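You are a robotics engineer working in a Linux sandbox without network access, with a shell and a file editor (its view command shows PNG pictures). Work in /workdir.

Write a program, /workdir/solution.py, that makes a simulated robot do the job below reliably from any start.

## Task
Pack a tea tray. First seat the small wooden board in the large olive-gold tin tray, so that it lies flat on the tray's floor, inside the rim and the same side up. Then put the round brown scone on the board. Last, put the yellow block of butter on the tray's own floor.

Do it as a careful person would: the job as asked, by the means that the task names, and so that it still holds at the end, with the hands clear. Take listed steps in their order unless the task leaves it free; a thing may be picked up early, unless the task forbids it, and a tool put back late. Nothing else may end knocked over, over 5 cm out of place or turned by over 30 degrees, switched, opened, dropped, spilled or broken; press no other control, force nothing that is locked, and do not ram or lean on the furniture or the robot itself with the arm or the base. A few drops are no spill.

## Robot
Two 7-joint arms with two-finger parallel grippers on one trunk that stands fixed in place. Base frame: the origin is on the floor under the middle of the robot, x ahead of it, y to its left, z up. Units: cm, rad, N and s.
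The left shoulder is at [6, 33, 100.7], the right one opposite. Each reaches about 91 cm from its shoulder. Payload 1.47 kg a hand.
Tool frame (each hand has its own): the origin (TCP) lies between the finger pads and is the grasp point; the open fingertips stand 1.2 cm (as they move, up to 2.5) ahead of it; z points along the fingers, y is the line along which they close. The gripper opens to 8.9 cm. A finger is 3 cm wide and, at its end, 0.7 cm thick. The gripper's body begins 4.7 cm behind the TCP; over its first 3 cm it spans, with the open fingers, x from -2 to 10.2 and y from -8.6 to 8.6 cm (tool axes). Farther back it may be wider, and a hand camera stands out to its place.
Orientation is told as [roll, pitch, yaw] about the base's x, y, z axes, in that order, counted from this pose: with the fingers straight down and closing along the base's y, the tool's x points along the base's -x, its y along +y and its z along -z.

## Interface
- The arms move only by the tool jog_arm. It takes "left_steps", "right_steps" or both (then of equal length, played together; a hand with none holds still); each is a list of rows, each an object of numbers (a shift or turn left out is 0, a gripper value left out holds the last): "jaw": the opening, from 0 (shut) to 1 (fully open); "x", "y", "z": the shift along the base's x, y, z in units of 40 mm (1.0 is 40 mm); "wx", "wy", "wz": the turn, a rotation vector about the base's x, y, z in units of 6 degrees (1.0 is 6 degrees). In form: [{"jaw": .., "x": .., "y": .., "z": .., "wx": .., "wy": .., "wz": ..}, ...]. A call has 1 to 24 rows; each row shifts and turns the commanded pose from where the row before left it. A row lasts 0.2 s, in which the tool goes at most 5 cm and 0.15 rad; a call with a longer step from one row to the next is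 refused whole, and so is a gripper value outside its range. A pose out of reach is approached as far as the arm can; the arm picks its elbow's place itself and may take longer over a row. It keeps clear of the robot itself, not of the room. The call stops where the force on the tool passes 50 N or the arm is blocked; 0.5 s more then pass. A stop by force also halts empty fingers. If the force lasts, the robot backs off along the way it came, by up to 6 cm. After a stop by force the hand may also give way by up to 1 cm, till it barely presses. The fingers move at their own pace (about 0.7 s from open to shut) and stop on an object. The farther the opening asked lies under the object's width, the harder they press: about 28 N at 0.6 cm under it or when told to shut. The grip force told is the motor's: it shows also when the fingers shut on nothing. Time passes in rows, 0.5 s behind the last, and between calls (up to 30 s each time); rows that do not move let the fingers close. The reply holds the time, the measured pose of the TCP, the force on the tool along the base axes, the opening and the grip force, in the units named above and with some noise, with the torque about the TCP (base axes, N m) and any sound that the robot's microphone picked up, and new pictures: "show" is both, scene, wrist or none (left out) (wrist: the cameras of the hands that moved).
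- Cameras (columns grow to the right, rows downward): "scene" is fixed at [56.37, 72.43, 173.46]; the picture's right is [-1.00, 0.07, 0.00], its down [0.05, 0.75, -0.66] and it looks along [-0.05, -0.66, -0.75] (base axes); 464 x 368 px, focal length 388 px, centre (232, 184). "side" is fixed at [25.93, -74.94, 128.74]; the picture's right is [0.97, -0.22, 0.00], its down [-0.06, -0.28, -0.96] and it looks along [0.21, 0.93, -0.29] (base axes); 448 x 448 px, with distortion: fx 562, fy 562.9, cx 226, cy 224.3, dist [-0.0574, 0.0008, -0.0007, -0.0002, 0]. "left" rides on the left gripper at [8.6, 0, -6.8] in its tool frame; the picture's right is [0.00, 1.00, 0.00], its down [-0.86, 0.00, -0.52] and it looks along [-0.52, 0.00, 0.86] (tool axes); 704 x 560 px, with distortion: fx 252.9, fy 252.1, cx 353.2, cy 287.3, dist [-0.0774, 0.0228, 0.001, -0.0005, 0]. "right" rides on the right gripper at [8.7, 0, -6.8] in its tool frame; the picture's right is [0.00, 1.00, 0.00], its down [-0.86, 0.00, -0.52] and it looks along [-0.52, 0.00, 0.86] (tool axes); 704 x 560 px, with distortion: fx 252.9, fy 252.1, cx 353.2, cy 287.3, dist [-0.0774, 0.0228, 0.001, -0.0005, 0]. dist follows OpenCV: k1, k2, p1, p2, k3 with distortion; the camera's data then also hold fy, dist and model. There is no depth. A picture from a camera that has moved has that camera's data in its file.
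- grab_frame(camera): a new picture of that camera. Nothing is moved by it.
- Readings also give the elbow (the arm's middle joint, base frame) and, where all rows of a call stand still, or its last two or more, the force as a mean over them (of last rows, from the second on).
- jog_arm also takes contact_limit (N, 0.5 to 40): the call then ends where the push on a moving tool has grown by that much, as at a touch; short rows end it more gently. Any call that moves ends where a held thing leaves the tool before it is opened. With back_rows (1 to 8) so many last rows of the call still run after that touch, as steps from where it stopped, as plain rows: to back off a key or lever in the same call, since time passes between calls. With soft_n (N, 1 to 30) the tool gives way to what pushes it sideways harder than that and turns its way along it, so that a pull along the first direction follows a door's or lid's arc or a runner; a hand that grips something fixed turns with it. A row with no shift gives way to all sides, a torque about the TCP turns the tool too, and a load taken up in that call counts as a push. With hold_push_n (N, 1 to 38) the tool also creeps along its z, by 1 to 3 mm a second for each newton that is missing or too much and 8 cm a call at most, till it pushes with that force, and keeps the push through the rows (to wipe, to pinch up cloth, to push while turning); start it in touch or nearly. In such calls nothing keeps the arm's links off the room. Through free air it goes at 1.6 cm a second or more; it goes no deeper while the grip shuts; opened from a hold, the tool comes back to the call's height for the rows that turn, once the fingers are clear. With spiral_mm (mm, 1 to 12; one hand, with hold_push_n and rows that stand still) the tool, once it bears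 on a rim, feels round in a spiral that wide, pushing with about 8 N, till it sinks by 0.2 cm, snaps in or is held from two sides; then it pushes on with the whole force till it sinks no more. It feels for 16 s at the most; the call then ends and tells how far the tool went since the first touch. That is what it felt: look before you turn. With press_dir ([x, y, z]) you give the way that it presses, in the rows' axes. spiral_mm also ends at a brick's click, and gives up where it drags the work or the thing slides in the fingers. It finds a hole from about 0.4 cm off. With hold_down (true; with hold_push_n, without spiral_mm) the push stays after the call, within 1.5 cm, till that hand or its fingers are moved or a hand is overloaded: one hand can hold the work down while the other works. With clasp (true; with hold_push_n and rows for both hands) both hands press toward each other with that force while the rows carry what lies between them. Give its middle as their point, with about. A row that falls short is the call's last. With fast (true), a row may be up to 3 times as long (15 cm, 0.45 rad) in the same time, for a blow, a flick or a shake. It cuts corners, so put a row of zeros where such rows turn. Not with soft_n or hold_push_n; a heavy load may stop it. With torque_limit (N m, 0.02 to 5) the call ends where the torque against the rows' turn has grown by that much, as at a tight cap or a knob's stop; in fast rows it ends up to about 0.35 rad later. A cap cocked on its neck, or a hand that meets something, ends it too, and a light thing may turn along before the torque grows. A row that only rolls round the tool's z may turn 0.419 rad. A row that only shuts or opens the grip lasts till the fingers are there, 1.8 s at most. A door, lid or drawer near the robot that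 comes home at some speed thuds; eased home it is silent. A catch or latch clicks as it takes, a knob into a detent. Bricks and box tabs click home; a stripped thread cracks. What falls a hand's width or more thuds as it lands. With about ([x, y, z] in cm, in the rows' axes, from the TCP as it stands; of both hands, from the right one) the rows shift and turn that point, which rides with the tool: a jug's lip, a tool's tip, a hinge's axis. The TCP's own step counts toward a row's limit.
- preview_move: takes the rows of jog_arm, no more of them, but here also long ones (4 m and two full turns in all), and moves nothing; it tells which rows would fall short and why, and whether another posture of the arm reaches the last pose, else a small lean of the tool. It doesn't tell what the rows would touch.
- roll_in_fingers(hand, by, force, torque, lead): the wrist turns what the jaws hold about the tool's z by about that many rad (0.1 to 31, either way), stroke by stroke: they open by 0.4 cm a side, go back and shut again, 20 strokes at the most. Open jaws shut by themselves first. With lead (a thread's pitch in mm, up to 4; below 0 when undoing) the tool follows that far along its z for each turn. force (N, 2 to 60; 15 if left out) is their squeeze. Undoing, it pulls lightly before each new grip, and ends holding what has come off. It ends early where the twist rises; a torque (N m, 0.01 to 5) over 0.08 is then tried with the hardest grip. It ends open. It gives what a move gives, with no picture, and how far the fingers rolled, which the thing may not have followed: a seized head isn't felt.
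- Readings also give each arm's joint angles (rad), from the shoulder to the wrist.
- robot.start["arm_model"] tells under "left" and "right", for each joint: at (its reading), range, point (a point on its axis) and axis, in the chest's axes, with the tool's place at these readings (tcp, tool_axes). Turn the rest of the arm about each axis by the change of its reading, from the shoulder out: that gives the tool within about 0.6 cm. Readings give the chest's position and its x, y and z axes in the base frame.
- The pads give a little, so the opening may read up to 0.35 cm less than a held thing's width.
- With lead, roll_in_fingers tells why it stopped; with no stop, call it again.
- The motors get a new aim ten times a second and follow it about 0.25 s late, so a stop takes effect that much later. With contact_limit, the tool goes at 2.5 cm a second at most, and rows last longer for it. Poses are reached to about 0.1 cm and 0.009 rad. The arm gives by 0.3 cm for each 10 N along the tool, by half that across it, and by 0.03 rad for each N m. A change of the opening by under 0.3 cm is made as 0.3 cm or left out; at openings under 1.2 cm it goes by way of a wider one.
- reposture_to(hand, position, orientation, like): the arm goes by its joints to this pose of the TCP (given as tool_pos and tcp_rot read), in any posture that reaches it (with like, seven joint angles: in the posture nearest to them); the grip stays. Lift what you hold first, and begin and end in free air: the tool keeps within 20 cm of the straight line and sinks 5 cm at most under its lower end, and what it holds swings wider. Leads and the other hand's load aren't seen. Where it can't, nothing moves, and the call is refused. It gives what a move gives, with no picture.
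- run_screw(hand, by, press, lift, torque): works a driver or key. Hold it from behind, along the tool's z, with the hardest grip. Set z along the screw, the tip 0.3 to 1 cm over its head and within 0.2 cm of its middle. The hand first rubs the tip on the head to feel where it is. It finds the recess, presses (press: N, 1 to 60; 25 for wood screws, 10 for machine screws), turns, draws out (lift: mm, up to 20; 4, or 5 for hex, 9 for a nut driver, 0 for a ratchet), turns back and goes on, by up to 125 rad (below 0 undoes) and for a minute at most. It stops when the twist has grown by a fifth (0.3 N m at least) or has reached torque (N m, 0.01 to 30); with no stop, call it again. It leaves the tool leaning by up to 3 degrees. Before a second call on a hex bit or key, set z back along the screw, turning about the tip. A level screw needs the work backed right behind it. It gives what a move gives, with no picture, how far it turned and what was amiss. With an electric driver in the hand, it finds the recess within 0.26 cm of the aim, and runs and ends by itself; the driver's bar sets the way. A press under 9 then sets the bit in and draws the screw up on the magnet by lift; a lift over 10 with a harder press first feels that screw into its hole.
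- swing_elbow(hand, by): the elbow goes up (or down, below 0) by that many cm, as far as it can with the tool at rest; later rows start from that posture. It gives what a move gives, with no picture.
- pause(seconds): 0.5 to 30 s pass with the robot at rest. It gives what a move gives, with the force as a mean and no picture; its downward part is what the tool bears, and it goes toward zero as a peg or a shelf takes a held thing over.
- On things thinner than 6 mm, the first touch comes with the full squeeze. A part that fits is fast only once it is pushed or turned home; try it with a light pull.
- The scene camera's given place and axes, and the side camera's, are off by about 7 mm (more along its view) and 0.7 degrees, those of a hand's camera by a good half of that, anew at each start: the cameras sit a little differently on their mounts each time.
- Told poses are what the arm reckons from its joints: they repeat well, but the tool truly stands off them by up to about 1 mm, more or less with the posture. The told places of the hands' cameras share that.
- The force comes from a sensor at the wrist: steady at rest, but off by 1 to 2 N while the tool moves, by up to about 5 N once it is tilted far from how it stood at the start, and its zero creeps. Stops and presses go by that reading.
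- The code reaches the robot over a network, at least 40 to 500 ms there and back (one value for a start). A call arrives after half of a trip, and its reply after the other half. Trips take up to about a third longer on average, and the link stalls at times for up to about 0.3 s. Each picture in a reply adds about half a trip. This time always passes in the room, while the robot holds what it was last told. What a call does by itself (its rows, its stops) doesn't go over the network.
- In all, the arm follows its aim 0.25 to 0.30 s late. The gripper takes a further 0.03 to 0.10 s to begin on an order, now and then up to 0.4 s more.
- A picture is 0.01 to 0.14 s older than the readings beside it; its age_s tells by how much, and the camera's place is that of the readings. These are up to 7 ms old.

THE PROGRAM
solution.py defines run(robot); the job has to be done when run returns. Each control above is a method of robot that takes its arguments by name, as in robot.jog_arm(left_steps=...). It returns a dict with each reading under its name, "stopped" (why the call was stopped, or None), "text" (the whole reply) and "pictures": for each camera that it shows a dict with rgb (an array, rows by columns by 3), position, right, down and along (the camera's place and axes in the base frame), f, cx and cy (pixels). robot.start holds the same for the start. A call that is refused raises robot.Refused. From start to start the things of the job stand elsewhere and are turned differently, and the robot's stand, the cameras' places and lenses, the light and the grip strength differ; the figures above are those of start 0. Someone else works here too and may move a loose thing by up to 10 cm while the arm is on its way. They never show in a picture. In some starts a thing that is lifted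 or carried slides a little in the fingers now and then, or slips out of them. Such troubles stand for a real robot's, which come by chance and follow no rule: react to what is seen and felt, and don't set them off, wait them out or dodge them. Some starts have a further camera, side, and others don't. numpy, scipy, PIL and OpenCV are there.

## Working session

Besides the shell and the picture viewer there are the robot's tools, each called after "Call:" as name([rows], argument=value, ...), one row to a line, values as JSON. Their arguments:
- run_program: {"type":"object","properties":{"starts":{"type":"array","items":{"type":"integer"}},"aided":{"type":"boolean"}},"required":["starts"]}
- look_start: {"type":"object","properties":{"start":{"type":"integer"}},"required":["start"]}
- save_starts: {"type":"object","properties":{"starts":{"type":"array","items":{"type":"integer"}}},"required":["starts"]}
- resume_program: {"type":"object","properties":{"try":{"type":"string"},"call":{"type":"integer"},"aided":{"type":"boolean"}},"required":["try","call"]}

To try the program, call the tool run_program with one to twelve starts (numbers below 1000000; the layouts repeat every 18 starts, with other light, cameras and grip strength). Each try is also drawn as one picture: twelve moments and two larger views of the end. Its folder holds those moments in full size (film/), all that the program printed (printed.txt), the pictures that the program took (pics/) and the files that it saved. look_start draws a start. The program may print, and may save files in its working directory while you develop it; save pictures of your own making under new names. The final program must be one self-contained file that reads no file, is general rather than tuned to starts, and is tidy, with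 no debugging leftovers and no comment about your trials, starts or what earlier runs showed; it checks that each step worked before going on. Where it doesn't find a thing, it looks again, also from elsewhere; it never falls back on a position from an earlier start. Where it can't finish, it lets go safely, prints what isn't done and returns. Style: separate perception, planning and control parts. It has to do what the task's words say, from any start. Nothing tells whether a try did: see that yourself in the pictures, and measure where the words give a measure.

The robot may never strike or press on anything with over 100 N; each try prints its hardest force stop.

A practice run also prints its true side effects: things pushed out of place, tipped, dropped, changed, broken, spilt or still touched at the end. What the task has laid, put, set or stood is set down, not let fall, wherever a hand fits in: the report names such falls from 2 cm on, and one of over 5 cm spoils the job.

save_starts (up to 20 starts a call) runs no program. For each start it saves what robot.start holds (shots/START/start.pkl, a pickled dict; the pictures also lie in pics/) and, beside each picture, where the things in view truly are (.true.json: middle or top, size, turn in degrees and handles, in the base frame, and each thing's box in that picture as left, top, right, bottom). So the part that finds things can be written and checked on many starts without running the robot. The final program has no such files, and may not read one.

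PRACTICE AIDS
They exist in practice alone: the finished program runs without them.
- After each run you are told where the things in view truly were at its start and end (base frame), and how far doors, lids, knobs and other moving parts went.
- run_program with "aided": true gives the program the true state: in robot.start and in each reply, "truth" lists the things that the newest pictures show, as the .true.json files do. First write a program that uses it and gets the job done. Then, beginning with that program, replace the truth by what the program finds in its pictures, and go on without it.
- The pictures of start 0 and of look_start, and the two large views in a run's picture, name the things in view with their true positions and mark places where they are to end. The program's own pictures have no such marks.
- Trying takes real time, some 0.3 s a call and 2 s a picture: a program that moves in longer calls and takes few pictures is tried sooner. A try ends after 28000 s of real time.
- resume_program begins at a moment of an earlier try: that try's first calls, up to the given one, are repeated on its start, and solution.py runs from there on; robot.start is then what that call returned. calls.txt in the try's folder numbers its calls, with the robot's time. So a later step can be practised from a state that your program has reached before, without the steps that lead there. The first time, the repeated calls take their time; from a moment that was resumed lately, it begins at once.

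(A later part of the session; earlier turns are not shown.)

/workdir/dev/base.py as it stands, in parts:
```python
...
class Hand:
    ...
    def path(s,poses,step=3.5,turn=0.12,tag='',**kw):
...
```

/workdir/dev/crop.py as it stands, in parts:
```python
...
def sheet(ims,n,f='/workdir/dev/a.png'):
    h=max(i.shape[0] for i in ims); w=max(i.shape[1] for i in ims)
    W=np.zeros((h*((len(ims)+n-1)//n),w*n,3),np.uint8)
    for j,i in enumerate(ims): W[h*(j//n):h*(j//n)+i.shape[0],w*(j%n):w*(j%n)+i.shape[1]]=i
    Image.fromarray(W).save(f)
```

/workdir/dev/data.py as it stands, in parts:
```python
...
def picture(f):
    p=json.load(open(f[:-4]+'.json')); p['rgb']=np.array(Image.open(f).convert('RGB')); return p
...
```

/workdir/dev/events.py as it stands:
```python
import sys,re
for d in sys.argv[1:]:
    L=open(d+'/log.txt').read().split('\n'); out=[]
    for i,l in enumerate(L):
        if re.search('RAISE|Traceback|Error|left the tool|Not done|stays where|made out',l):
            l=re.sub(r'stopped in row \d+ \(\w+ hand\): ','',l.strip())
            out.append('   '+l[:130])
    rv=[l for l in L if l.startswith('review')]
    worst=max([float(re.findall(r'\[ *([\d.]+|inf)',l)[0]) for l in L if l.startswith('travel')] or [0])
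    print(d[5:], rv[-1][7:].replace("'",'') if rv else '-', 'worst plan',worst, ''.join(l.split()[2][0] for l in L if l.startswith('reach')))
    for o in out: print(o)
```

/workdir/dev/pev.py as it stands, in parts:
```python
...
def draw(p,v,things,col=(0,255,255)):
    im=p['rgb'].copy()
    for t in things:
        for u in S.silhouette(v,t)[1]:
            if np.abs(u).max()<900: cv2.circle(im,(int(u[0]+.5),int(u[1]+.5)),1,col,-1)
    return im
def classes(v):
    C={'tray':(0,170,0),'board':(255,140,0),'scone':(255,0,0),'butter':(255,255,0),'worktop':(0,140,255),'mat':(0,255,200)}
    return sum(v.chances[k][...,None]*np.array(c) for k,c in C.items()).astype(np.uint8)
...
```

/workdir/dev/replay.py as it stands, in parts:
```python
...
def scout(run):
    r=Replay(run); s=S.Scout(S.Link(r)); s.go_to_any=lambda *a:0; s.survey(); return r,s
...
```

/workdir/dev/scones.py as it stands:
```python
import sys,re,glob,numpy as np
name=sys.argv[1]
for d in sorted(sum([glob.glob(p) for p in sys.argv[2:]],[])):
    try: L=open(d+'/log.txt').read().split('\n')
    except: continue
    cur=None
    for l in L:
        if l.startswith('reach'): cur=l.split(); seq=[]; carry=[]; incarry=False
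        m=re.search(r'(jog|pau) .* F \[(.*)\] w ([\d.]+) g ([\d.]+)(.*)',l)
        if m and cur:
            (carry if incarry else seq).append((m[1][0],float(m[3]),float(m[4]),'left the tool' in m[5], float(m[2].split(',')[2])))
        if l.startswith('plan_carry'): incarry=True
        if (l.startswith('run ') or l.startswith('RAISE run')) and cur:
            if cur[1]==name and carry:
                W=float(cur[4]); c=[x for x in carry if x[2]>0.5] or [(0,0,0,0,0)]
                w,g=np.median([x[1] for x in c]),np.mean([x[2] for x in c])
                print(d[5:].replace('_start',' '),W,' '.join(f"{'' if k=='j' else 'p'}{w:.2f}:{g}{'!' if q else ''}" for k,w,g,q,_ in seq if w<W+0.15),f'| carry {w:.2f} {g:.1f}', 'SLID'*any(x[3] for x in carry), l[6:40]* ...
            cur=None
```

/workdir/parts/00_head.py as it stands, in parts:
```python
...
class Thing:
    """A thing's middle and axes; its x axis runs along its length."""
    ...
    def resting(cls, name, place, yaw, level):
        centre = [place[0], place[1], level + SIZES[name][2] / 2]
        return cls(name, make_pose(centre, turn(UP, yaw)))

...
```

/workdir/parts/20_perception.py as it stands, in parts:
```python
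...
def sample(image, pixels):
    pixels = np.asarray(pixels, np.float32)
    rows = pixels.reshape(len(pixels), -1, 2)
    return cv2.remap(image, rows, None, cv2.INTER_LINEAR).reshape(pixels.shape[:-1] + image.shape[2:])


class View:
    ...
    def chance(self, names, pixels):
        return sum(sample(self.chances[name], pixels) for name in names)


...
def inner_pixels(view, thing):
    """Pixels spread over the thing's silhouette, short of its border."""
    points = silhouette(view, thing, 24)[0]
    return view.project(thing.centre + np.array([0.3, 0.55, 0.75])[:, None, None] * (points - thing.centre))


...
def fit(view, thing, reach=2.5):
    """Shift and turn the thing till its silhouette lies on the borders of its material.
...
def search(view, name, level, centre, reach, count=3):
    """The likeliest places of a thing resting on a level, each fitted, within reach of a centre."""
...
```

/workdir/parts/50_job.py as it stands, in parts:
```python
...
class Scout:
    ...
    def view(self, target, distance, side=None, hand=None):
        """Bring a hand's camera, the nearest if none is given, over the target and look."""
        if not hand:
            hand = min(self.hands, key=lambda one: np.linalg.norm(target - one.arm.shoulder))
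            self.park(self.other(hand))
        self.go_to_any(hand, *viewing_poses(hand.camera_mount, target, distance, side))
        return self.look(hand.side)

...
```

```bash
cd /workdir; python3 dev/events.py runs/026_*; python3 dev/scones.py scone 'runs/026_*'; python3 dev/scones.py butter 'runs/026_*'; grep -h "plan_grasps butter" runs/026_*/log.txt | cut -c1-50 | tr '\n' ';'
```

```text
026_start137 (board, 2.6, 1.0) (scone, 2.5, 0.96) (butter, 4.6, 1.0) worst plan 8.7 lrl
026_start138 (board, 3.7, 0.95) (scone, 1.8, 0.86) (butter, 4.2, 0.8) worst plan 11.0 llll
   RAISE travel reposture_to was refused: it found no way there; nothing moved
   RAISE travel reposture_to was refused: it found no way there; nothing moved
   RAISE run the butter has been moved
026_start139 (board, 4.0, 0.99) (scone, 2.5, 0.99) (butter, 4.3, 0.9) worst plan 3.5 lrl
026_start140 (board, 3.4, 0.98) (scone, 2.3, 0.81) (butter, 4.5, 0.91) worst plan 10.0 lrl
026_start141 (board, 3.5, 0.96) (scone, 2.3, 0.81) (butter, 3.9, 0.96) worst plan 4.5 lrll
   RAISE run the butter has been moved
026_start142 (board, 3.1, 1.0) (scone, 2.2, 0.85) (butter, 3.7, 0.96) worst plan 9.2 lrl
026_start143 (board, 4.0, 0.95) (scone, 2.4, 0.9) (butter, 4.0, 0.99) worst plan 4.3 lrlll
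   RAISE run the butter has been moved
   96 jog l t 166.8 [67.91, 38.32, 97.22] F [0.1, -0.2, -0.3] w 4.68 g 0.0 the held thing left the tool; the commanded pose is now th
   RAISE run the butter has slipped out of the fingers
   118 jog l t 202.4 [68.77, 37.66, 93.7] F [-0.3, -0.7, -0.3] w 7.8 g 1.6 the held thing left the tool; the commanded pose is now th
026_start144 (board, 0.4, 1.0) (scone, 2.0, 0.94) (butter, 4.3, 0.97) worst plan 9.4 lrl
   51 jog r t 106.5 [47.45, -17.6, 94.52] F [-0.3, -0.6, 0.8] w 6.37 g 4.5 the held thing left the tool; the commanded pose is now th
   53 jog r t 109.4 [47.42, -17.64, 94.49] F [-0.3, -0.7, 0.9] w 6.17 g 11.7 the held thing left the tool; the commanded pose is now 
   54 jog r t 110.5 [47.42, -17.63, 94.45] F [-0.6, -0.5, 0.8] w 6.04 g 6.8 the held thing left the tool; the commanded pose is now t
   60 jog r t 119.8 [53.65, 5.25, 97.7] F [-0.2, -0.4, -0.1] w 5.84 g 2.1 the held thing left the tool; the commanded pose is now the
026_start145 (board, 3.1, 0.99) (scone, 1.7, 0.95) (butter, 4.9, 0.97) worst plan 4.4 lrllll
   RAISE run the butter has been moved
   RAISE run the butter has been moved
   RAISE run the butter has been moved
   133 jog l t 230.5 [72.62, 24.87, 94.76] F [-0.3, -1.2, -0.2] w 4.75 g 2.0 the held thing left the tool; the commanded pose is now 
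026_start146 (board, 3.1, 0.98) (scone, 2.5, 0.62) (butter, 3.5, 0.95) worst plan 4.5 lrl
   50 jog r t 106.5 [47.85, -35.34, 94.49] F [-0.6, -0.3, 0.7] w 6.28 g 2.3 the held thing left the tool; the commanded pose is now t
   52 jog r t 109.5 [47.83, -35.34, 94.44] F [-0.5, -0.5, 1.2] w 6.12 g 8.4 the held thing left the tool; the commanded pose is now t
   85 jog l t 167.4 [69.01, 20.92, 94.26] F [0.0, -0.3, -0.1] w 4.84 g 2.0 the held thing left the tool; the commanded pose is now th
026_start147 (board, 3.2, 0.97) (scone, 1.5, 0.81) (butter, 5.3, 1.0) worst plan 4.4 lrl
   51 jog r t 105.8 [47.41, -29.61, 94.53] F [0.1, 0.4, 0.8] w 6.24 g 1.1 the held thing left the tool; the commanded pose is now the
026_start148 (board, 2.8, 1.0) (scone, 2.1, 0.88) (butter, 4.7, 0.97) worst plan 14.4 lrlll
   51 jog r t 118.1 [52.29, -34.95, 94.47] F [-0.2, -0.1, 0.2] w 6.32 g 2.8 the held thing left the tool; the commanded pose is now t
   97 jog l t 220.1 [74.96, 26.77, 96.65] F [0.2, -0.1, -0.6] w 7.63 g 0.1 the held thing left the tool; the commanded pose is now th
   RAISE run the butter has slipped out of the fingers
   118 jog l t 256.4 [78.25, 30.93, 93.68] F [0.0, 0.3, -0.5] w 8.03 g 1.5 the held thing left the tool; the commanded pose is now th
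   119 jog l t 257.8 [78.26, 30.91, 93.66] F [0.1, 0.3, 0.0] w 8.0 g 0.1 the held thing left the tool; the commanded pose is now the 
   124 jog l t 266.8 [72.39, 20.87, 96.78] F [0.5, 0.6, -0.3] w 7.68 g 0.1 the held thing left the tool; the commanded pose is now th
   RAISE run the butter has slipped out of the fingers
   147 jog l t 307.6 [76.29, 26.21, 94.5] F [0.6, 0.3, -0.2] w 5.08 g 0.4 the held thing left the tool; the commanded pose is now the
026 137 6.8 6.87:0.1 6.51:0.7 6.24:2.9 6.00:3.5 p5.97:3.7 p5.97:3.0 | carry 5.97 2.7  
026 138 6.8 6.87:0.1 6.53:0.0 6.19:2.5 5.92:2.6 p5.92:2.7 p5.92:2.8 | carry 5.88 2.7  
026 139 6.8 6.92:0.5 6.57:2.0 6.23:2.7 6.00:4.2 p6.00:3.0 p6.00:3.7 | carry 5.97 2.8  
026 140 6.8 6.88:0.0 6.57:1.2 6.08:3.1 5.92:3.1 p5.92:2.7 p5.92:3.2 | carry 5.92 2.7  
026 141 6.8 6.88:0.1 6.52:0.9 6.28:1.6 6.00:3.1 p6.00:3.0 p6.00:2.9 | carry 5.96 2.3  
026 142 6.8 6.86:0.6 6.55:1.4 6.20:1.8 5.93:2.6 p5.93:2.2 p5.93:1.5 | carry 5.93 1.8  
026 143 6.8 6.87:0.0 6.52:1.2 6.20:2.8 5.96:3.4 p5.96:3.4 p5.96:3.9 | carry 5.92 2.3  
026 144 6.8 6.86:0.1 6.53:0.6 6.37:4.5! 6.20:1.2 6.17:11.7! 6.04:6.8! 5.87:2.1 p5.87:2.8 p5.87:2.1 | carry 5.84 2.2 SLID 
026 145 6.8 6.86:0.5 6.53:0.0 6.27:1.8 6.01:3.1 p6.01:1.9 p6.01:2.7 | carry 5.97 1.8  
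026 146 6.8 6.88:0.4 6.52:0.7 6.28:2.3! 6.28:1.8 6.12:8.4! 5.96:3.5 p5.96:3.2 p5.96:3.1 | carry 5.92 2.9  
026 147 6.8 6.89:0.0 6.53:0.9 6.24:1.1! 6.19:1.1 6.01:2.4 p6.01:2.1 p6.01:2.7 | carry 5.95 1.6  
026 148 6.8 6.87:0.1 6.53:1.6 6.32:2.8! 6.23:1.9 6.00:2.9 p6.00:2.7 p6.00:2.7 | carry 5.97 2.6  
026 137 8.0 8.07:0.1 7.80:2.7 p7.83:2.6 p7.83:2.9 | carry 7.80 2.4  
026 138 5.0 5.13:0.4 4.90:5.7 p4.90:5.9 p4.90:6.1 | carry 4.90 6.0  
026 139 5.0 5.09:0.1 4.79:3.2 p4.79:3.1 p4.79:3.2 | carry 4.79 3.4  
026 140 5.0 5.08:0.1 4.84:3.3 p4.84:2.7 p4.84:3.6 | carry 4.84 3.0  
026 141 5.0 5.08:1.3 4.88:5.1 p4.88:6.0 p4.88:5.4 | carry 4.88 5.1  
026 142 8.0 8.07:0.1 7.80:2.6 p7.80:2.6 p7.80:2.2 | carry 7.80 2.4  
026 143 5.0 5.08:0.1 4.80:3.8 p4.80:3.5 p4.80:3.6 | carry 0.00 0.0 SLID run the butter has slipped out of 
026 143 8.0 8.08:0.3 7.80:1.6! 7.80:2.0 p7.80:2.1 p7.80:2.0 | carry 7.80 1.5  
026 144 8.0 8.09:0.1 7.79:2.5 p7.79:2.1 p7.79:2.7 | carry 7.79 2.4  
026 145 5.0 5.08:0.2 4.55:19.4 p4.75:2.7 p4.75:1.4 | carry 4.75 2.2 SLID 
026 146 5.0 5.04:0.4 4.84:2.0! 4.84:2.5 p4.84:3.0 p4.84:2.8 | carry 4.84 2.7  
026 147 5.0 5.04:0.0 4.89:2.7 p4.89:2.5 p4.89:3.4 | carry 4.84 2.9  
026 148 8.0 8.09:0.1 7.80:2.4 p7.80:3.1 p7.80:3.0 | carry 7.80 2.4 SLID run the butter has slipped out of 
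026 148 8.0 8.03:0.2 8.03:1.5! 8.00:0.1! 7.83:2.5 p7.83:2.6 p7.83:2.8 | carry 7.80 2.3 SLID run the butter has slipped out of 
026 148 5.0 5.08:0.4! 5.13:0.2 4.93:5.8 p4.93:6.0 p4.93:5.8 | carry 4.93 5.0  
plan_grasps butter left [8.7 8.8 9.  9.3];plan_grasps butter left [6.1 7.1 8.9 9.1];plan_grasps butter left [5.9 6.2 6.7 6.9];plan_grasps butter left [2.2 2.2 2.8 3.2];plan_grasps butter left [10.  10.3 10.6 10.8];plan_grasps butter left [3.  3.2 3.4 3.4];plan_grasps butter left [3.9 4.  4.2 5.1];plan_grasps butter left [13.7 13.8 13.8 13.8];plan_grasps butter left [14.2 14.3 14.3 14.3];plan_grasps butter left [12.5 12.5 12.9 13. ];plan_grasps butter left [ 9.2 10.2 10.3 10.4];plan_grasps butter left [2.2 2.2 2.3 2.4];plan_grasps butter left [2.  2.2 2.3 2.3];plan_grasps butter left [2.4 2.5 3.4 3.4];plan_grasps butter left [ 9.4  9.5  9.5 10. ];plan_grasps butter left [2.2 2.3 2.6 2.7];plan_grasps butter left [2.1 2.2 2.3 2.3];plan_grasps butter left [2.2 2.3 2.4 2.4];plan_grasps butter left [1.9 2.  2.1 2.2];plan_grasps butter left [2.  2.4 2.5 2.6];plan_grasps butter right [10.6 11.  13.7 13.7];plan_grasps butter left [2.8 2.9 2.9 3. ];plan_grasps butter right [4.8 4.9 5.  5.5];plan_grasps butter left [20.5 20.6 20.8 22.1];plan_grasps butter left [17.5 17.6 17.7 17.8];plan_grasps butter left [14.8 14.9 15.  15.1];plan_grasps butter left [14.4 14.5 14.5 14.6];plan_grasps butter left [9.  9.2 9.5 9.6];plan_grasps butter left [2.9 3.4 3.5 4.2];
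```

View /workdir/runs/026_start148/film.png

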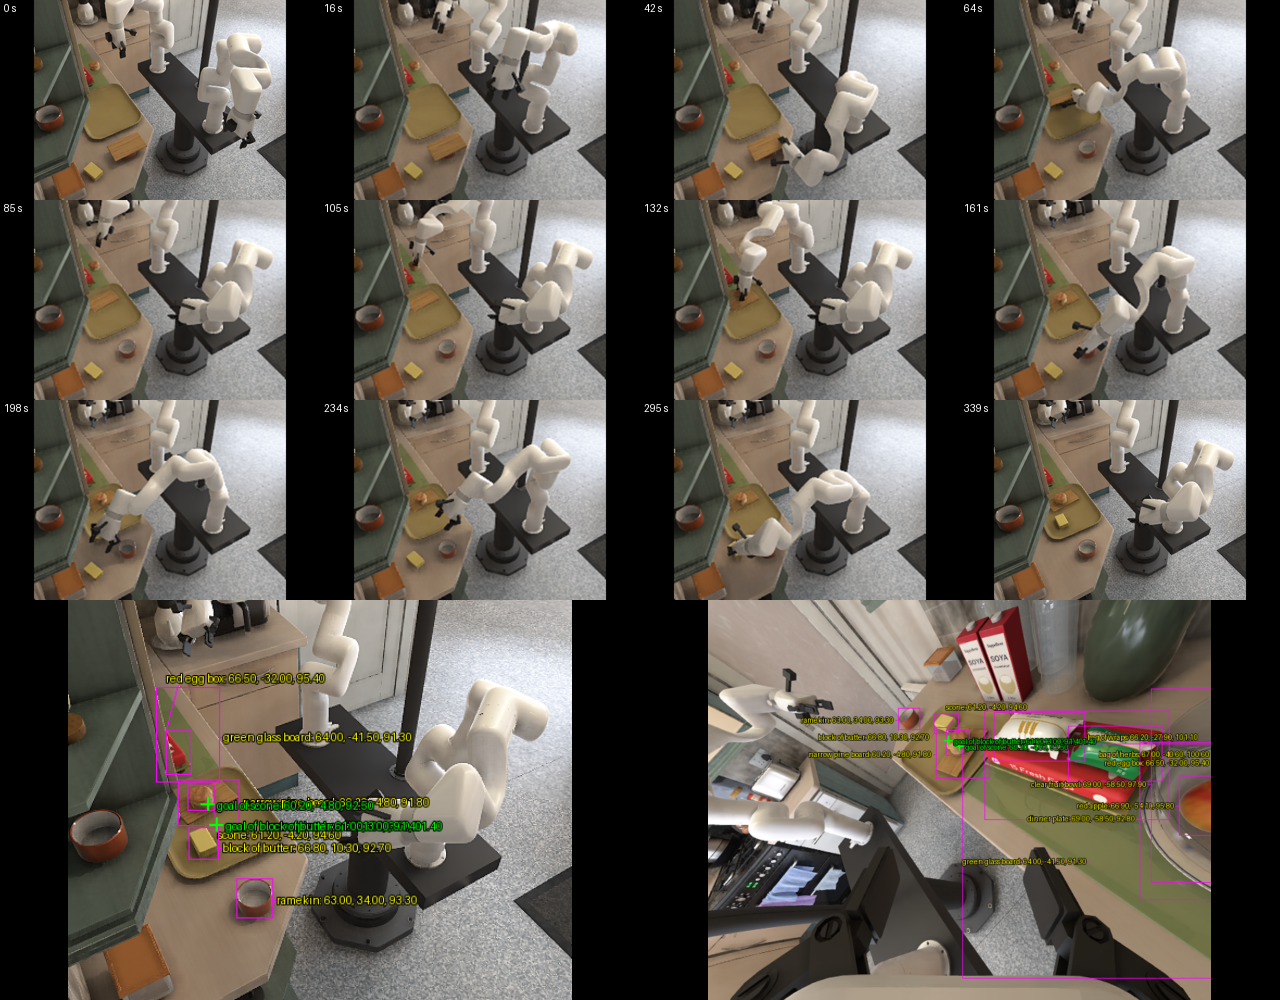

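```bash
cd /workdir; sed -n '1,200p' runs/026_start144/log.txt | grep -n "" | awk -F: '$1>=28 && $1<=75' | cut -c1-190
```

```text
28:plan_grasps board left [4.5 4.6 4.6 4.7]
29:   13 jog l t 31.5 [51.45, 34.56, 113.43] F [0.0, -0.1, -0.1] w 4.55 g 0.1 
30:   14 rep l t 35.3 [50.87, 49.83, 101.53] F [0.3, 0.2, -0.6] w 4.55 g 0.1 
31:   15 rep l t 37.2 [51.06, 48.98, 98.52] F [0.3, -0.7, -0.3] w 4.55 g 0.0 
32:travel left [4.5 4.6 4.6 4.7] 0
33:   16 jog l t 38.3 [51.06, 49.0, 98.52] F [0.3, -0.7, -0.4] w 4.55 g 0.1 
34:reach board left 3.4 0.8 [ 0.   -0.96 -0.28] [1. 0. 0.]
35:   17 grab_frame right
36:locate board board [58.9 48.5 91.4] yaw 0 score 0.89
37:   18 jog l t 42.8 [51.05, 42.44, 96.65] F [0.1, -0.8, -0.2] w 4.55 g 0.0 
38:   19 jog l t 44.3 [51.12, 42.77, 98.24] F [0.2, -0.6, -0.5] w 1.58 g 0.5 
39:   20 jog l t 50.2 [51.11, 42.77, 98.22] F [0.1, -0.7, -0.1] w 0.79 g 4.3 
40:plan_carry [51.1 42.8 99.4] [48.9 26.8 99.4] [46.7 10.7 99.4] [46.8  9.4 96.2]
41:   21 jog l t 51.6 [51.1, 42.74, 99.41] F [0.3, -0.4, -1.0] w 0.79 g 4.8 
42:   22 jog l t 54.1 [48.9, 26.67, 99.4] F [0.4, 0.1, -1.4] w 0.79 g 3.9 
43:   23 jog l t 56.6 [46.74, 10.79, 99.39] F [0.5, -0.3, -1.5] w 0.79 g 4.6 
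44:   24 grab_frame right
45:locate tray tray [53.1 12.5 91.9] yaw 93 score 0.92
46:   25 jog l t 59.2 [46.77, 9.42, 97.63] F [-0.2, -0.1, -1.0] w 0.79 g 4.4 
47:   26 jog l t 62.6 [46.82, 9.45, 95.99] F [-0.2, -0.5, 0.0] w 0.79 g 4.9 stopped in row 13 (left hand): touch
48:   27 jog l t 66.5 [46.55, 13.86, 95.17] F [0.0, -0.5, -0.4] w 3.2 g 0.0 
49:   28 jog l t 68.5 [46.34, 16.35, 101.36] F [-0.1, -0.2, -0.6] w 3.2 g 0.0 
50:run board ok
51:   29 rep l t 71.3 [47.05, 17.21, 109.05] F [-0.2, -0.1, 0.1] w 3.2 g 0.0 
52:   30 rep l t 73.2 [46.83, 19.18, 118.16] F [0.1, -0.2, -0.1] w 3.2 g 0.0 
53:travel left [0.2 0.2 0.2 0.2] 0
54:   31 grab_frame left
55:locate tray tray [53.6 12.5 91.9] yaw 93 score 0.92
56:locate board board [54.   5.7 91.8] yaw 10 score 1.00
57:review ('board', 3.8, 1.0)
58:   32 rep l t 77.4 [41.81, 38.8, 117.24] F [-0.1, -0.2, -0.6] w 3.2 g 0.0 
59:   33 rep l t 79.7 [30.69, 51.24, 117.38] F [0.1, -0.5, -0.2] w 3.2 g 0.1 
60:travel left [0.4 0.5 0.5 0.6] 0
61:   34 rep r t 82.5 [42.1, -24.26, 115.83] F [-0.3, -1.0, 2.2] w 8.88 g 0.1 
62:   35 rep r t 83.7 [41.68, -23.26, 111.23] F [-0.3, -0.8, 1.5] w 8.88 g 0.0 
63:travel right [0.2 0.2 0.2 0.2] 0
64:   36 grab_frame right
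65:locate scone scone [ 47.6 -18.   94. ] yaw 0 score 1.00
66:plan_grasps scone left [2.7 2.7 2.9 2.9]
67:plan_grasps scone right [2.4 2.5 2.7 2.7]
68:   37 jog r t 88.2 [41.69, -23.28, 111.26] F [-0.1, -0.7, 1.5] w 8.88 g 0.2 
69:   38 rep r t 91.5 [42.55, -11.99, 108.79] F [-0.6, -0.8, 1.4] w 8.88 g 0.2 
70:   39 rep r t 93.0 [46.07, -17.39, 101.25] F [-0.7, -0.4, 0.9] w 8.88 g 0.0 
71:travel right [2.4 2.5 2.7 2.7] 1
72:   40 jog r t 94.0 [46.07, -17.39, 101.3] F [-0.7, -0.6, 0.7] w 8.88 g 0.1 
73:reach scone right 0.2 6.8 [ 0.32 -0.13 -0.94] [-0.87  0.36 -0.34]
74:   41 grab_frame right
75:recheck scone [ 48.  -17.8  94. ] yaw 0 score 0.92 [0.42 0.15 0.  ]
```

```bash
cd /workdir; grep -nE "butter|recheck|RAISE" runs/026_start145/log.txt | cut -c1-170; grep -E "^   (12[3-9]|13[0-5]) " runs/026_start145/log.txt | cut -c1-150; echo; grep -E "^   (8[89]|9[0-9]|11[4-9]|12[0-6]) |^reach|plan_carry|locate butter" runs/026_start148/log.txt | cut -c1-170
```

```text
22:locate butter butter [73.4 25.  92.4] yaw 18 score 0.83
77:recheck scone [ 47.7 -26.6  94. ] yaw 0 score 0.94 [-0.89 -0.21  0.  ]
80:recheck scone [ 47.6 -26.6  94. ] yaw 0 score 0.85 [-0.87 -0.35  0.  ]
83:recheck scone [ 47.8 -26.5  94. ] yaw 0 score 0.77 [-0.68 -0.31  0.  ]
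120:locate butter butter [73.1 24.6 92.4] yaw 17 score 0.97
121:plan_grasps butter left [2.2 2.3 2.6 2.7]
128:reach butter left 0.7 5.0 [ 0.61  0.19 -0.77] [-0.73 -0.23 -0.64]
130:recheck butter [72.5 24.7 92.4] yaw 17 score 0.96 [-0.66  0.04  0.  ]
133:recheck butter [72.5 24.6 92.4] yaw 16 score 0.50 [-0.52 -0.2   0.  ]
136:recheck None None
139:RAISE run the butter has been moved
140:Trouble with putting the butter on the tray's floor: the butter has been moved.
146:locate butter butter [72.8 24.5 92.4] yaw 17 score 0.94
147:plan_grasps butter left [2.1 2.2 2.3 2.3]
153:reach butter left 0.7 5.0 [ 0.61  0.19 -0.77] [-0.73 -0.23 -0.64]
155:recheck butter [72.4 24.7 92.4] yaw 17 score 0.94 [-0.4   0.13  0.  ]
158:recheck butter [72.5 24.7 92.4] yaw 16 score 0.52 [-0.23 -0.1   0.  ]
161:recheck None None
164:RAISE run the butter has been moved
165:Trouble with putting the butter on the tray's floor: the butter has been moved.
171:locate butter butter [73.2 24.6 92.4] yaw 17 score 0.97
172:plan_grasps butter left [2.2 2.3 2.4 2.4]
179:reach butter left 0.7 5.0 [ 0.61  0.19 -0.77] [-0.73 -0.22 -0.64]
181:recheck butter [72.4 24.6 92.4] yaw 17 score 0.95 [-0.72  0.01  0.  ]
184:recheck butter [72.5 24.7 92.4] yaw 17 score 0.73 [-0.61 -0.15  0.  ]
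187:recheck None None
190:RAISE run the butter has been moved
191:Trouble with putting the butter on the tray's floor: the butter has been moved.
196:locate butter butter [73.1 25.  92.4] yaw 17 score 0.96
197:plan_grasps butter left [1.9 2.  2.1 2.2]
203:reach butter left 0.7 5.0 [ 0.61  0.19 -0.77] [0.73 0.23 0.64]
205:recheck butter [73.  24.9 92.4] yaw 17 score 0.96 [-0.1  -0.13  0.  ]
208:recheck butter [72.9 24.9 92.4] yaw 17 score 0.97 [-0.14 -0.03  0.  ]
211:recheck butter [72.9 24.9 92.4] yaw 17 score 0.98 [-0.17 -0.09  0.  ]
233:run butter ok
241:locate butter butter [60.9  6.3 92.8] yaw -0 score 0.97
242:review ('board', 3.1, 0.99) ('scone', 1.7, 0.95) ('butter', 4.9, 0.97)
   123 grab_frame left
   124 jog l t 219.7 [72.65, 24.86, 94.18] F [-0.2, -0.8, 1.4] w 7.16 g 0.1 
   125 grab_frame left
   126 jog l t 221.2 [72.65, 24.87, 94.19] F [-0.5, -0.7, 0.9] w 6.04 g 0.0 
   127 jog l t 222.2 [72.65, 24.86, 94.18] F [-0.4, -1.0, 1.0] w 5.78 g 0.1 
   128 jog l t 223.3 [72.65, 24.86, 94.18] F [0.1, -0.7, 1.1] w 5.35 g 0.1 
   129 jog l t 224.9 [72.65, 24.85, 94.19] F [0.0, -1.1, 1.2] w 5.08 g 0.2 
   130 jog l t 226.6 [72.66, 24.87, 94.23] F [-0.4, -0.8, 1.6] w 4.55 g 19.4 
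   131 pau l t 227.7 [72.65, 24.87, 94.18] F [-0.7, -0.6, 0.8] w 4.75 g 2.7 
   132 pau l t 228.8 [72.65, 24.87, 94.18] F [-0.5, -0.8, 0.3] w 4.75 g 1.4 
   133 jog l t 230.5 [72.62, 24.87, 94.76] F [-0.3, -1.2, -0.2] w 4.75 g 2.0 stopped in row 1 (left hand): the held thing left the tool; the commanded
   134 pau l t 231.6 [72.63, 24.87, 94.72] F [-0.2, -1.0, -0.2] w 4.75 g 2.7 
   135 pau l t 232.7 [72.63, 24.87, 94.73] F [0.0, -1.1, -0.3] w 4.75 g 2.5 

locate butter butter [81.7 36.9 92.4] yaw 111 score 0.84
reach board left 3.4 0.8 [ 0.01 -0.96 -0.28] [ 1.    0.01 -0.  ]
plan_carry [56.1 38.  99.4] [54.9 19.7 99.4] [53.7  1.5 99.4] [53.7  0.2 96.2]
reach scone right 0.2 6.8 [ 0.32 -0.13 -0.94] [-0.87  0.36 -0.34]
plan_carry [ 52.3 -34.9  97.7] [ 51.6 -18.2  97.7] [60.5 -4.1 97.7] [60.5 -4.1 95.1]
locate butter butter [82.  36.7 92.4] yaw 111 score 0.91
locate butter butter [82.1 36.7 92.4] yaw 110 score 0.90
locate butter butter [81.6 36.6 92.4] yaw 111 score 0.84
locate butter butter [81.5 36.4 92.4] yaw 111 score 0.77
reach butter left 8.1 8.0 [ 0.72  0.27 -0.64] [0.6  0.23 0.77]
   88 grab_frame left
   89 jog l t 207.2 [81.01, 36.14, 93.76] F [0.3, 0.2, -0.3] w 8.84 g 0.0 
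   90 grab_frame left
   91 jog l t 209.4 [81.0, 36.14, 93.74] F [0.2, 0.4, -0.3] w 8.35 g 0.1 
   92 jog l t 210.7 [81.01, 36.13, 93.75] F [0.3, 0.1, -0.3] w 8.09 g 0.1 
   93 jog l t 212.0 [81.0, 36.14, 93.77] F [0.0, 0.2, -0.1] w 7.8 g 2.4 
   94 pau l t 213.5 [81.0, 36.13, 93.77] F [0.0, 0.4, 0.1] w 7.8 g 3.1 
   95 pau l t 214.9 [81.0, 36.14, 93.77] F [0.1, 0.5, 0.2] w 7.8 g 3.0 
plan_carry [81.  36.1 96.7] [72.6 23.3 96.7] [64.3 10.4 96.7] [64.3 10.4 94.1]
   96 jog l t 217.9 [80.93, 36.13, 96.7] F [0.7, 0.3, -1.4] w 7.8 g 2.4 
   97 jog l t 220.1 [74.96, 26.77, 96.65] F [0.2, -0.1, -0.6] w 7.63 g 0.1 stopped in row 6 (left hand): the held thing left the tool; the commanded pose is now the measu
   98 pau l t 221.5 [74.97, 26.77, 96.66] F [0.4, 0.1, -0.4] w 7.63 g 0.0 
   99 pau l t 222.9 [74.97, 26.77, 96.67] F [0.4, 0.2, -0.4] w 7.63 g 0.0 
locate butter butter [78.6 31.3 92.4] yaw 107 score 0.88
reach butter left 7.7 8.0 [ 0.61  0.19 -0.77] [0.73 0.23 0.64]
   114 jog l t 251.0 [78.28, 30.94, 93.76] F [0.1, 0.0, -0.1] w 8.84 g 0.0 
   115 grab_frame left
   116 jog l t 253.1 [78.26, 30.92, 93.74] F [0.2, 0.2, 0.0] w 8.35 g 0.1 
   117 jog l t 254.4 [78.26, 30.9, 93.75] F [0.3, -0.2, 0.0] w 8.03 g 0.2 
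   118 jog l t 256.4 [78.25, 30.93, 93.68] F [0.0, 0.3, -0.5] w 8.03 g 1.5 stopped in row 2 (left hand): the held thing left the tool; the commanded pose is now the measu
   119 jog l t 257.8 [78.26, 30.91, 93.66] F [0.1, 0.3, 0.0] w 8.0 g 0.1 stopped in row 2 (left hand): the held thing left the tool; the commanded pose is now the measure
   120 jog l t 259.1 [78.25, 30.9, 93.68] F [-0.1, 0.4, 0.1] w 7.83 g 2.5 
   121 pau l t 260.5 [78.26, 30.9, 93.68] F [-0.1, 0.3, 0.3] w 7.83 g 2.6 
   122 pau l t 261.9 [78.26, 30.9, 93.68] F [0.0, 0.3, 0.3] w 7.83 g 2.8 
plan_carry [78.3 30.9 96.8] [72.3 20.6 96.8] [66.4 10.4 96.8] [66.4 10.4 94.2]
   123 jog l t 264.6 [78.27, 30.89, 96.71] F [0.1, 0.3, -1.1] w 7.8 g 2.3 
   124 jog l t 266.8 [72.39, 20.87, 96.78] F [0.5, 0.6, -0.3] w 7.68 g 0.1 stopped in row 6 (left hand): the held thing left the tool; the commanded pose is now the measu
   125 pau l t 268.3 [72.38, 20.83, 96.78] F [0.2, 0.3, -0.1] w 7.68 g 0.0 
   126 pau l t 269.6 [72.38, 20.83, 96.78] F [0.2, 0.3, -0.1] w 7.68 g 0.1 
locate butter butter [76.6 25.7 92.4] yaw 105 score 0.83
reach butter left 2.1 5.0 [ 0.25 -0.73 -0.64] [ 0.1  -0.64  0.76]
plan_carry [76.3 26.2 97.5] [71.5 18.6 97.5] [66.8 10.9 97.5] [66.8 10.9 94.9]
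locate butter butter [67.4 10.4 92.8] yaw 89 score 0.97
```

```bash
cd /workdir; sed -n '88,125p' runs/026_start144/log.txt | cut -c1-170; sed -n '128,138p' runs/026_start145/log.txt | cut -c1-150; ls runs/026_start145/pics | grep png | tr '\n' ' '; cat dev/replay.py | head -40
```

```text
   52 jog r t 107.5 [47.47, -17.59, 94.55] F [0.0, -0.6, 1.5] w 6.2 g 1.2 
   53 jog r t 109.4 [47.42, -17.64, 94.49] F [-0.3, -0.7, 0.9] w 6.17 g 11.7 stopped in row 2 (right hand): the held thing left the tool; the commanded pose is now the me
   54 jog r t 110.5 [47.42, -17.63, 94.45] F [-0.6, -0.5, 0.8] w 6.04 g 6.8 stopped in row 2 (right hand): the held thing left the tool; the commanded pose is now the mea
   55 jog r t 111.6 [47.43, -17.62, 94.49] F [-0.1, -0.4, 1.8] w 5.87 g 2.1 
   56 pau r t 112.7 [47.43, -17.62, 94.49] F [0.0, -0.3, 2.1] w 5.87 g 2.8 
   57 pau r t 113.9 [47.43, -17.62, 94.49] F [-0.1, -0.3, 2.2] w 5.87 g 2.1 
plan_carry [ 47.4 -17.6  97.7] [45.8 -4.7 97.7] [53.8  5.7 97.7] [53.8  5.7 95.1]
   58 jog r t 115.7 [47.36, -17.63, 97.71] F [-0.5, -0.4, -0.3] w 5.84 g 2.6 
   59 jog r t 117.9 [45.76, -4.63, 97.64] F [-0.7, -0.5, 0.1] w 5.87 g 2.5 
   60 jog r t 119.8 [53.65, 5.25, 97.7] F [-0.2, -0.4, -0.1] w 5.84 g 2.1 stopped in row 7 (right hand): the held thing left the tool; the commanded pose is now the measu
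   61 pau r t 121.0 [53.66, 5.26, 97.69] F [-0.3, -0.8, 0.6] w 5.84 g 2.6 
   62 pau r t 122.1 [53.66, 5.26, 97.7] F [-0.3, -0.9, 0.7] w 5.84 g 2.4 
   63 jog r t 123.1 [53.73, 5.71, 97.7] F [-0.7, -0.7, 0.3] w 5.84 g 1.7 
   64 grab_frame left
locate tray tray [53.5 13.  91.9] yaw 93 score 0.90
locate board board [57.8 10.5 91.8] yaw 10 score 0.96
plan_carry [ 53.7   5.7 100.3] [ 55.6   8.1 100.3] [ 57.6  10.5 100.3] [57.6 10.5 95.1]
   65 jog r t 125.3 [53.72, 5.66, 100.33] F [-0.6, -1.2, 0.2] w 5.84 g 2.6 
   66 jog r t 126.4 [55.72, 8.14, 100.25] F [0.0, -0.7, 0.6] w 5.84 g 2.4 
   67 jog r t 127.5 [57.52, 10.54, 100.33] F [-0.5, -1.0, 1.0] w 5.84 g 1.9 
   68 grab_frame left
locate tray tray [53.1 13.9 93.1] yaw 93 score 0.70
locate board board [57.7 10.5 91.8] yaw 9 score 0.99
   69 jog r t 129.3 [57.55, 10.42, 96.5] F [-0.5, -0.9, 0.5] w 5.84 g 2.1 
   70 jog r t 132.0 [57.6, 10.52, 95.43] F [-0.8, -0.7, 0.9] w 5.84 g 1.8 stopped in row 10 (right hand): touch
   71 jog r t 133.4 [57.61, 10.52, 95.43] F [-0.5, -0.6, 1.0] w 8.15 g 0.1 
   72 jog r t 135.3 [56.23, 10.36, 103.18] F [-0.4, -0.7, 0.9] w 8.12 g 0.0 
run scone ok
   73 rep r t 138.6 [54.35, 8.08, 110.83] F [-0.5, -0.3, 1.3] w 8.15 g 0.0 
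   74 rep r t 140.3 [50.73, 6.1, 118.75] F [-0.4, -0.7, 1.4] w 8.15 g 0.1 
travel right [0.3 0.3 0.3 0.3] 3
   75 grab_frame right
locate tray None
locate board board [57.7  9.8 91.8] yaw 9 score 0.99
locate scone scone [58.1 10.4 94.6] yaw 0 score 0.98
review ('board', 0.6, 0.99) ('scone', 2.0, 0.98)
   76 rep r t 144.0 [48.75, -18.66, 121.25] F [-0.2, -0.9, 1.9] w 8.15 g 0.1 
   77 rep r t 145.4 [43.54, -28.98, 118.4] F [-0.3, -1.3, 2.7] w 8.15 g 0.2 
reach butter left 0.7 5.0 [ 0.61  0.19 -0.77] [-0.73 -0.23 -0.64]
   76 grab_frame left
recheck butter [72.5 24.7 92.4] yaw 17 score 0.96 [-0.66  0.04  0.  ]
   77 jog l t 144.7 [71.56, 24.38, 96.84] F [-0.2, -1.0, 0.8] w 7.16 g 0.1 
   78 grab_frame left
recheck butter [72.5 24.6 92.4] yaw 16 score 0.50 [-0.52 -0.2   0.  ]
   79 jog l t 146.8 [72.58, 24.65, 94.2] F [0.1, -1.2, 0.7] w 7.16 g 0.0 
   80 grab_frame left
recheck None None
   81 jog l t 148.1 [72.56, 24.66, 94.21] F [0.0, -1.2, 1.0] w 7.16 g 0.1 
   82 jog l t 149.7 [70.21, 23.93, 100.37] F [0.0, -0.5, 0.5] w 7.16 g 0.0 
000_left.png 000_right.png 000_scene.png 000_side.png 005_right.png 012_left.png 016_left.png 023_right.png 033_right.png 042_left.png 048_right.png 055_right.png 057_right.png 060_right.png 075_left.png 084_right.png 090_left.png 097_left.png 100_left.png 102_left.png 109_left.png 115_left.png 117_left.png 119_left.png 126_left.png 133_left.png 135_left.png 138_left.png 144_left.png 149_left.png 151_left.png 154_left.png 169_right.png 177_left.png import sys; sys.path[:0]=['/workdir/dev']
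from pev import *
class Replay:
    """answers every move with the readings at the next logged picture"""
    class Refused(Exception): pass
    def __init__(s,run):
        s.F=list(frames(run)); st=[f for f in s.F if f['n']==0]; s.k=len(st)
        s.start=dict(json.loads(open(run+'/calls.jsonl').readline()),pictures={f['cam']:picture(f['file']) for f in st})
    def grab_frame(s,camera):
        while s.F[s.k]['cam']!=camera: s.k+=1
        f=s.F[s.k]; s.k+=1; s.last=f
        return dict(f['readings'],pictures={camera:picture(f['file'])},stopped=None)
    def __getattr__(s,n): return lambda **k: dict(s.F[min(s.k,len(s.F)-1)]['readings'],stopped=None)
def scout(run):
    r=Replay(run); s=S.Scout(S.Link(r)); s.go_to_any=lambda *a:0; s.survey(); return r,s
def heightmap(s,scale=3):
    C=s.scene.clutter; f=C.distances<0
    h=(f*np.arange(1,f.shape[2]+1)).max(2)[::-1,::-1]; im=cv2.applyColorMap(np.uint8(h*11),cv2.COLORMAP_VIRIDIS)[...,::-1].copy(); P=C.voxels[::-1,::-1,0]
    im[(s.scene.edge_distance(P)>0)&(h==0)]=30
    for t in s.scene.things.values(): im[np.abs(t.plan_distance(P))<.5]=255
    return cv2.resize(im[25:105],None,fx=scale,fy=scale,interpolation=cv2.INTER_NEAREST)
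```

```bash
cd /workdir; ls runs/026_start144/pics | grep png | tr '\n' ' '; cat dev/pev.py | head -50; python3 - <<'E'
from PIL import Image
import glob
fs=['runs/026_start145/pics/%s_left.png'%n for n in ('097','100','102','154')]
im=Image.new('RGB',(1408,1120))
for i,f in enumerate(fs): im.paste(Image.open(f),((i%2)*704,(i//2)*560))
im.save('dev/a.png')
E
```

```text
000_left.png 000_right.png 000_scene.png 000_side.png 004_right.png 012_left.png 016_left.png 022_right.png 032_right.png 041_left.png 048_right.png 055_right.png 057_right.png 060_right.png 082_left.png 087_left.png 096_right.png 102_left.png 108_left.png 110_left.png 113_left.png 123_right.png 131_left.png import sys,pickle,time; sys.path[:0]=['/workdir/dev']
from data import *; from crop import *
import sol as S
np.set_printoptions(precision=2,suppress=True,linewidth=200)
def err(a,t):
    dy=0 if a.name=='scone' else np.degrees((a.yaw-t.yaw+np.pi/2)%np.pi-np.pi/2)
    return np.array([*(a.centre-t.centre)[:2],dy])
def draw(p,v,things,col=(0,255,255)):
    im=p['rgb'].copy()
    for t in things:
        for u in S.silhouette(v,t)[1]:
            if np.abs(u).max()<900: cv2.circle(im,(int(u[0]+.5),int(u[1]+.5)),1,col,-1)
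    return im
def classes(v):
    C={'tray':(0,170,0),'board':(255,140,0),'scone':(255,0,0),'butter':(255,255,0),'worktop':(0,140,255),'mat':(0,255,200)}
    return sum(v.chances[k][...,None]*np.array(c) for k,c in C.items()).astype(np.uint8)
if __name__=='__main__':
  ims=[]
  for run in RUNS:
    for f in [f for f in frames(run) if f['n']>0 and f['cam']!='scene'][:2]:
        p=picture(f['file']); v=S.View(p); T={n:true_thing(S,n,t) for n,t in f['truth'].items()}
        t0=time.time(); c=T['tray'].centre; tint=v.guess_tint(c); v.classify(tint); line=f"{run[-2:]} {f['cam'][0]} {tint}"; found=[]
        for n in ('tray','board','scone','butter'):
            r=sorted(S.search(v,n,T[n].foot,c,55),key=lambda t:-t.score)
            line+=f" | {n[:3]} "+(f"{r[0].score:.2f} {err(r[0],T[n]).round(1)} "+(f"{r[1].score:.1f}" if len(r)>1 else '') if r else '-'); found+=r[:1]
        print(line)
        if len(ims)<4 and run[-2:] in ('12','11'): ims+= [draw(p,v,found)[:400],classes(v)[:400]]
  print(time.time()-t0); sheet(ims,2)
```

View /workdir/dev/a.png

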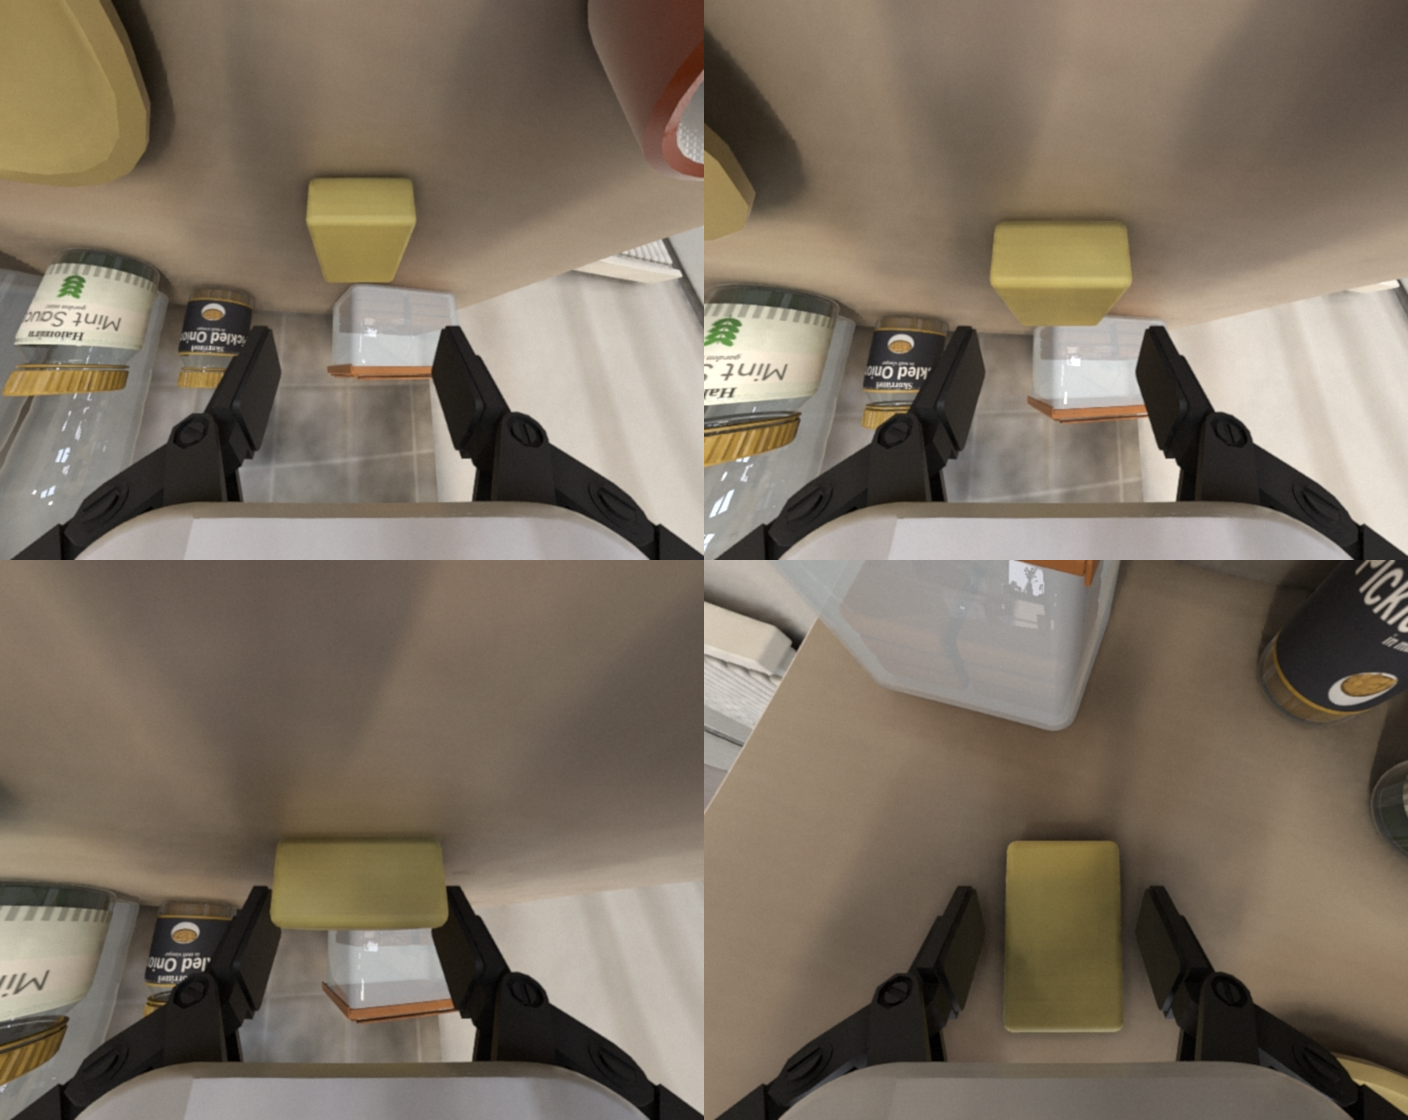

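```bash
cd /workdir; cat dev/data.py dev/crop.py | head -60; cat > /tmp/r1.py <<'E'
import sys; sys.path[:0]=['/workdir/dev']
from replay import *
ims=[]
r,s=scout('runs/026_start145')
print(s.eyes.tints)
for f in r.F:
    if f['n'] in (78,80):
        p=picture(f['file']); v=s.eyes.view(f['cam'],p,s.scene.centre)
        t=S.Thing.resting('butter',(73.1,24.5),np.radians(17),91.0)
        px=S.inner_pixels(v,t)
        print(f['n'],v.position,[(x.centre,x.score) for x in S.search(v,'butter',t.foot,t.centre,10)],{k:round(float(v.chance([k],px).mean()),2) for k in v.chances}, np.median(S.sample(v.hues,px).reshape(-1,2),0)-s.eyes.tints['left'])
        ims+=[draw(p,v,[t]),classes(v)]
r,s=scout('runs/026_start144')
print(s.eyes.tints)
for f in r.F:
    if f['n'] in (75,):
        p=picture(f['file']); v=s.eyes.view(f['cam'],p,s.scene.centre)
        t=s.scene.things['tray']
        print([(x.centre,np.degrees(x.yaw),x.score) for x in S.search(v,'tray',91.4,t.centre,22)], S.fit(v,t).score)
        ims+=[draw(p,v,[t]),classes(v)]
sheet(ims,2)
E
python3 /tmp/r1.py
```

```text
import json, glob, os, sys
import numpy as np
from PIL import Image
NAMES={"narrow pine board":"board","tin tray":"tray","scone":"scone","block of butter":"butter","ramekin":"ramekin"}
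def picture(f):
    p=json.load(open(f[:-4]+'.json')); p['rgb']=np.array(Image.open(f).convert('RGB')); return p
def frames(run):
    """yield dict(n,cam,file,readings,truth,seen) for every picture of a logged run"""
    files=[f for f in sorted(glob.glob(run+'/pics/*.png')) if '/000_' not in f]; R={}; T={}; k=0
    for l in open(run+'/calls.jsonl'):
        d=json.loads(l); R={**R,**d}; seen=set()
        for t in d.get('truth',[]):
            if t['name'] in NAMES and 'centre' in t and t['centre'][2]<125: T={**T,NAMES[t['name']]:t}; seen.add(NAMES[t['name']])
        for cam in d['pics']:
            if d['call']=='start': f=f'{run}/pics/000_{cam}.png'
            else: f=files[k]; k+=1; assert cam in os.path.basename(f),(f,cam)
            yield dict(n=d['n'],cam=cam,file=f,readings=R,truth=T,seen=seen)
def true_thing(S,name,t):
    yaw=np.radians(t['yaw']+(90 if t['size'][1]>t['size'][0] else 0))
    return S.Thing(name,S.make_pose(t['centre'],S.turn(S.UP,yaw)))
RUNS=sorted(glob.glob('/workdir/runs/01[12]_start*'))
import cv2, numpy as np
from PIL import Image
def crop(rgb,x0,y0,w,h,s=3,step=20):
    im=cv2.resize(np.ascontiguousarray(rgb[y0:y0+h,x0:x0+w]),None,fx=s,fy=s,interpolation=cv2.INTER_CUBIC)
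    for x in range((x0//step+1)*step,x0+w,step):
        u=int((x-x0+.5)*s); im[::6,u]=(255,255,0); cv2.putText(im,str(x),(u,10),0,0.35,(255,0,255))
    for y in range((y0//step+1)*step,y0+h,step):
        v=int((y-y0+.5)*s); im[v,::6]=(255,255,0); cv2.putText(im,str(y),(0,v),0,0.35,(255,0,255))
    return im
def sheet(ims,n,f='/workdir/dev/a.png'):
    h=max(i.shape[0] for i in ims); w=max(i.shape[1] for i in ims)
    W=np.zeros((h*((len(ims)+n-1)//n),w*n,3),np.uint8)
    for j,i in enumerate(ims): W[h*(j//n):h*(j//n)+i.shape[0],w*(j%n):w*(j%n)+i.shape[1]]=i
    Image.fromarray(W).save(f)
{'scene': array([0.18, 0.48], dtype=float32), 'right': array([0.14, 0.44], dtype=float32), 'side': array([0.16, 0.46], dtype=float32), 'left': array([0.16, 0.46], dtype=float32)}
78 [61.01 21.02 96.4 ] [(array([72.52, 24.64, 92.35]), np.float64(0.4979727342978918))] {'tray': 0.24, 'board': 0.0, 'butter': 0.68, 'scone': 0.0, 'worktop': 0.0, 'mat': 0.02} [-0.05  0.04]
80 [62.   21.28 93.78] [] {'tray': 0.46, 'board': 0.0, 'butter': 0.37, 'scone': 0.0, 'worktop': 0.0, 'mat': 0.03} [-0.06 -0.02]
{'scene': array([0.19, 0.45], dtype=float32), 'right': array([0.21, 0.45], dtype=float32), 'left': array([0.18, 0.43], dtype=float32), 'side': array([0.11, 0.33], dtype=float32)}
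[(array([53.52, 12.01, 92.3 ]), np.float64(92.85276718493773), np.float64(0.8015129993804426)), (array([47.17, 23.77, 92.3 ]), np.float64(31.570115748824627), np.float64(-0.13667472475492062))] 0.9857075165130833
```

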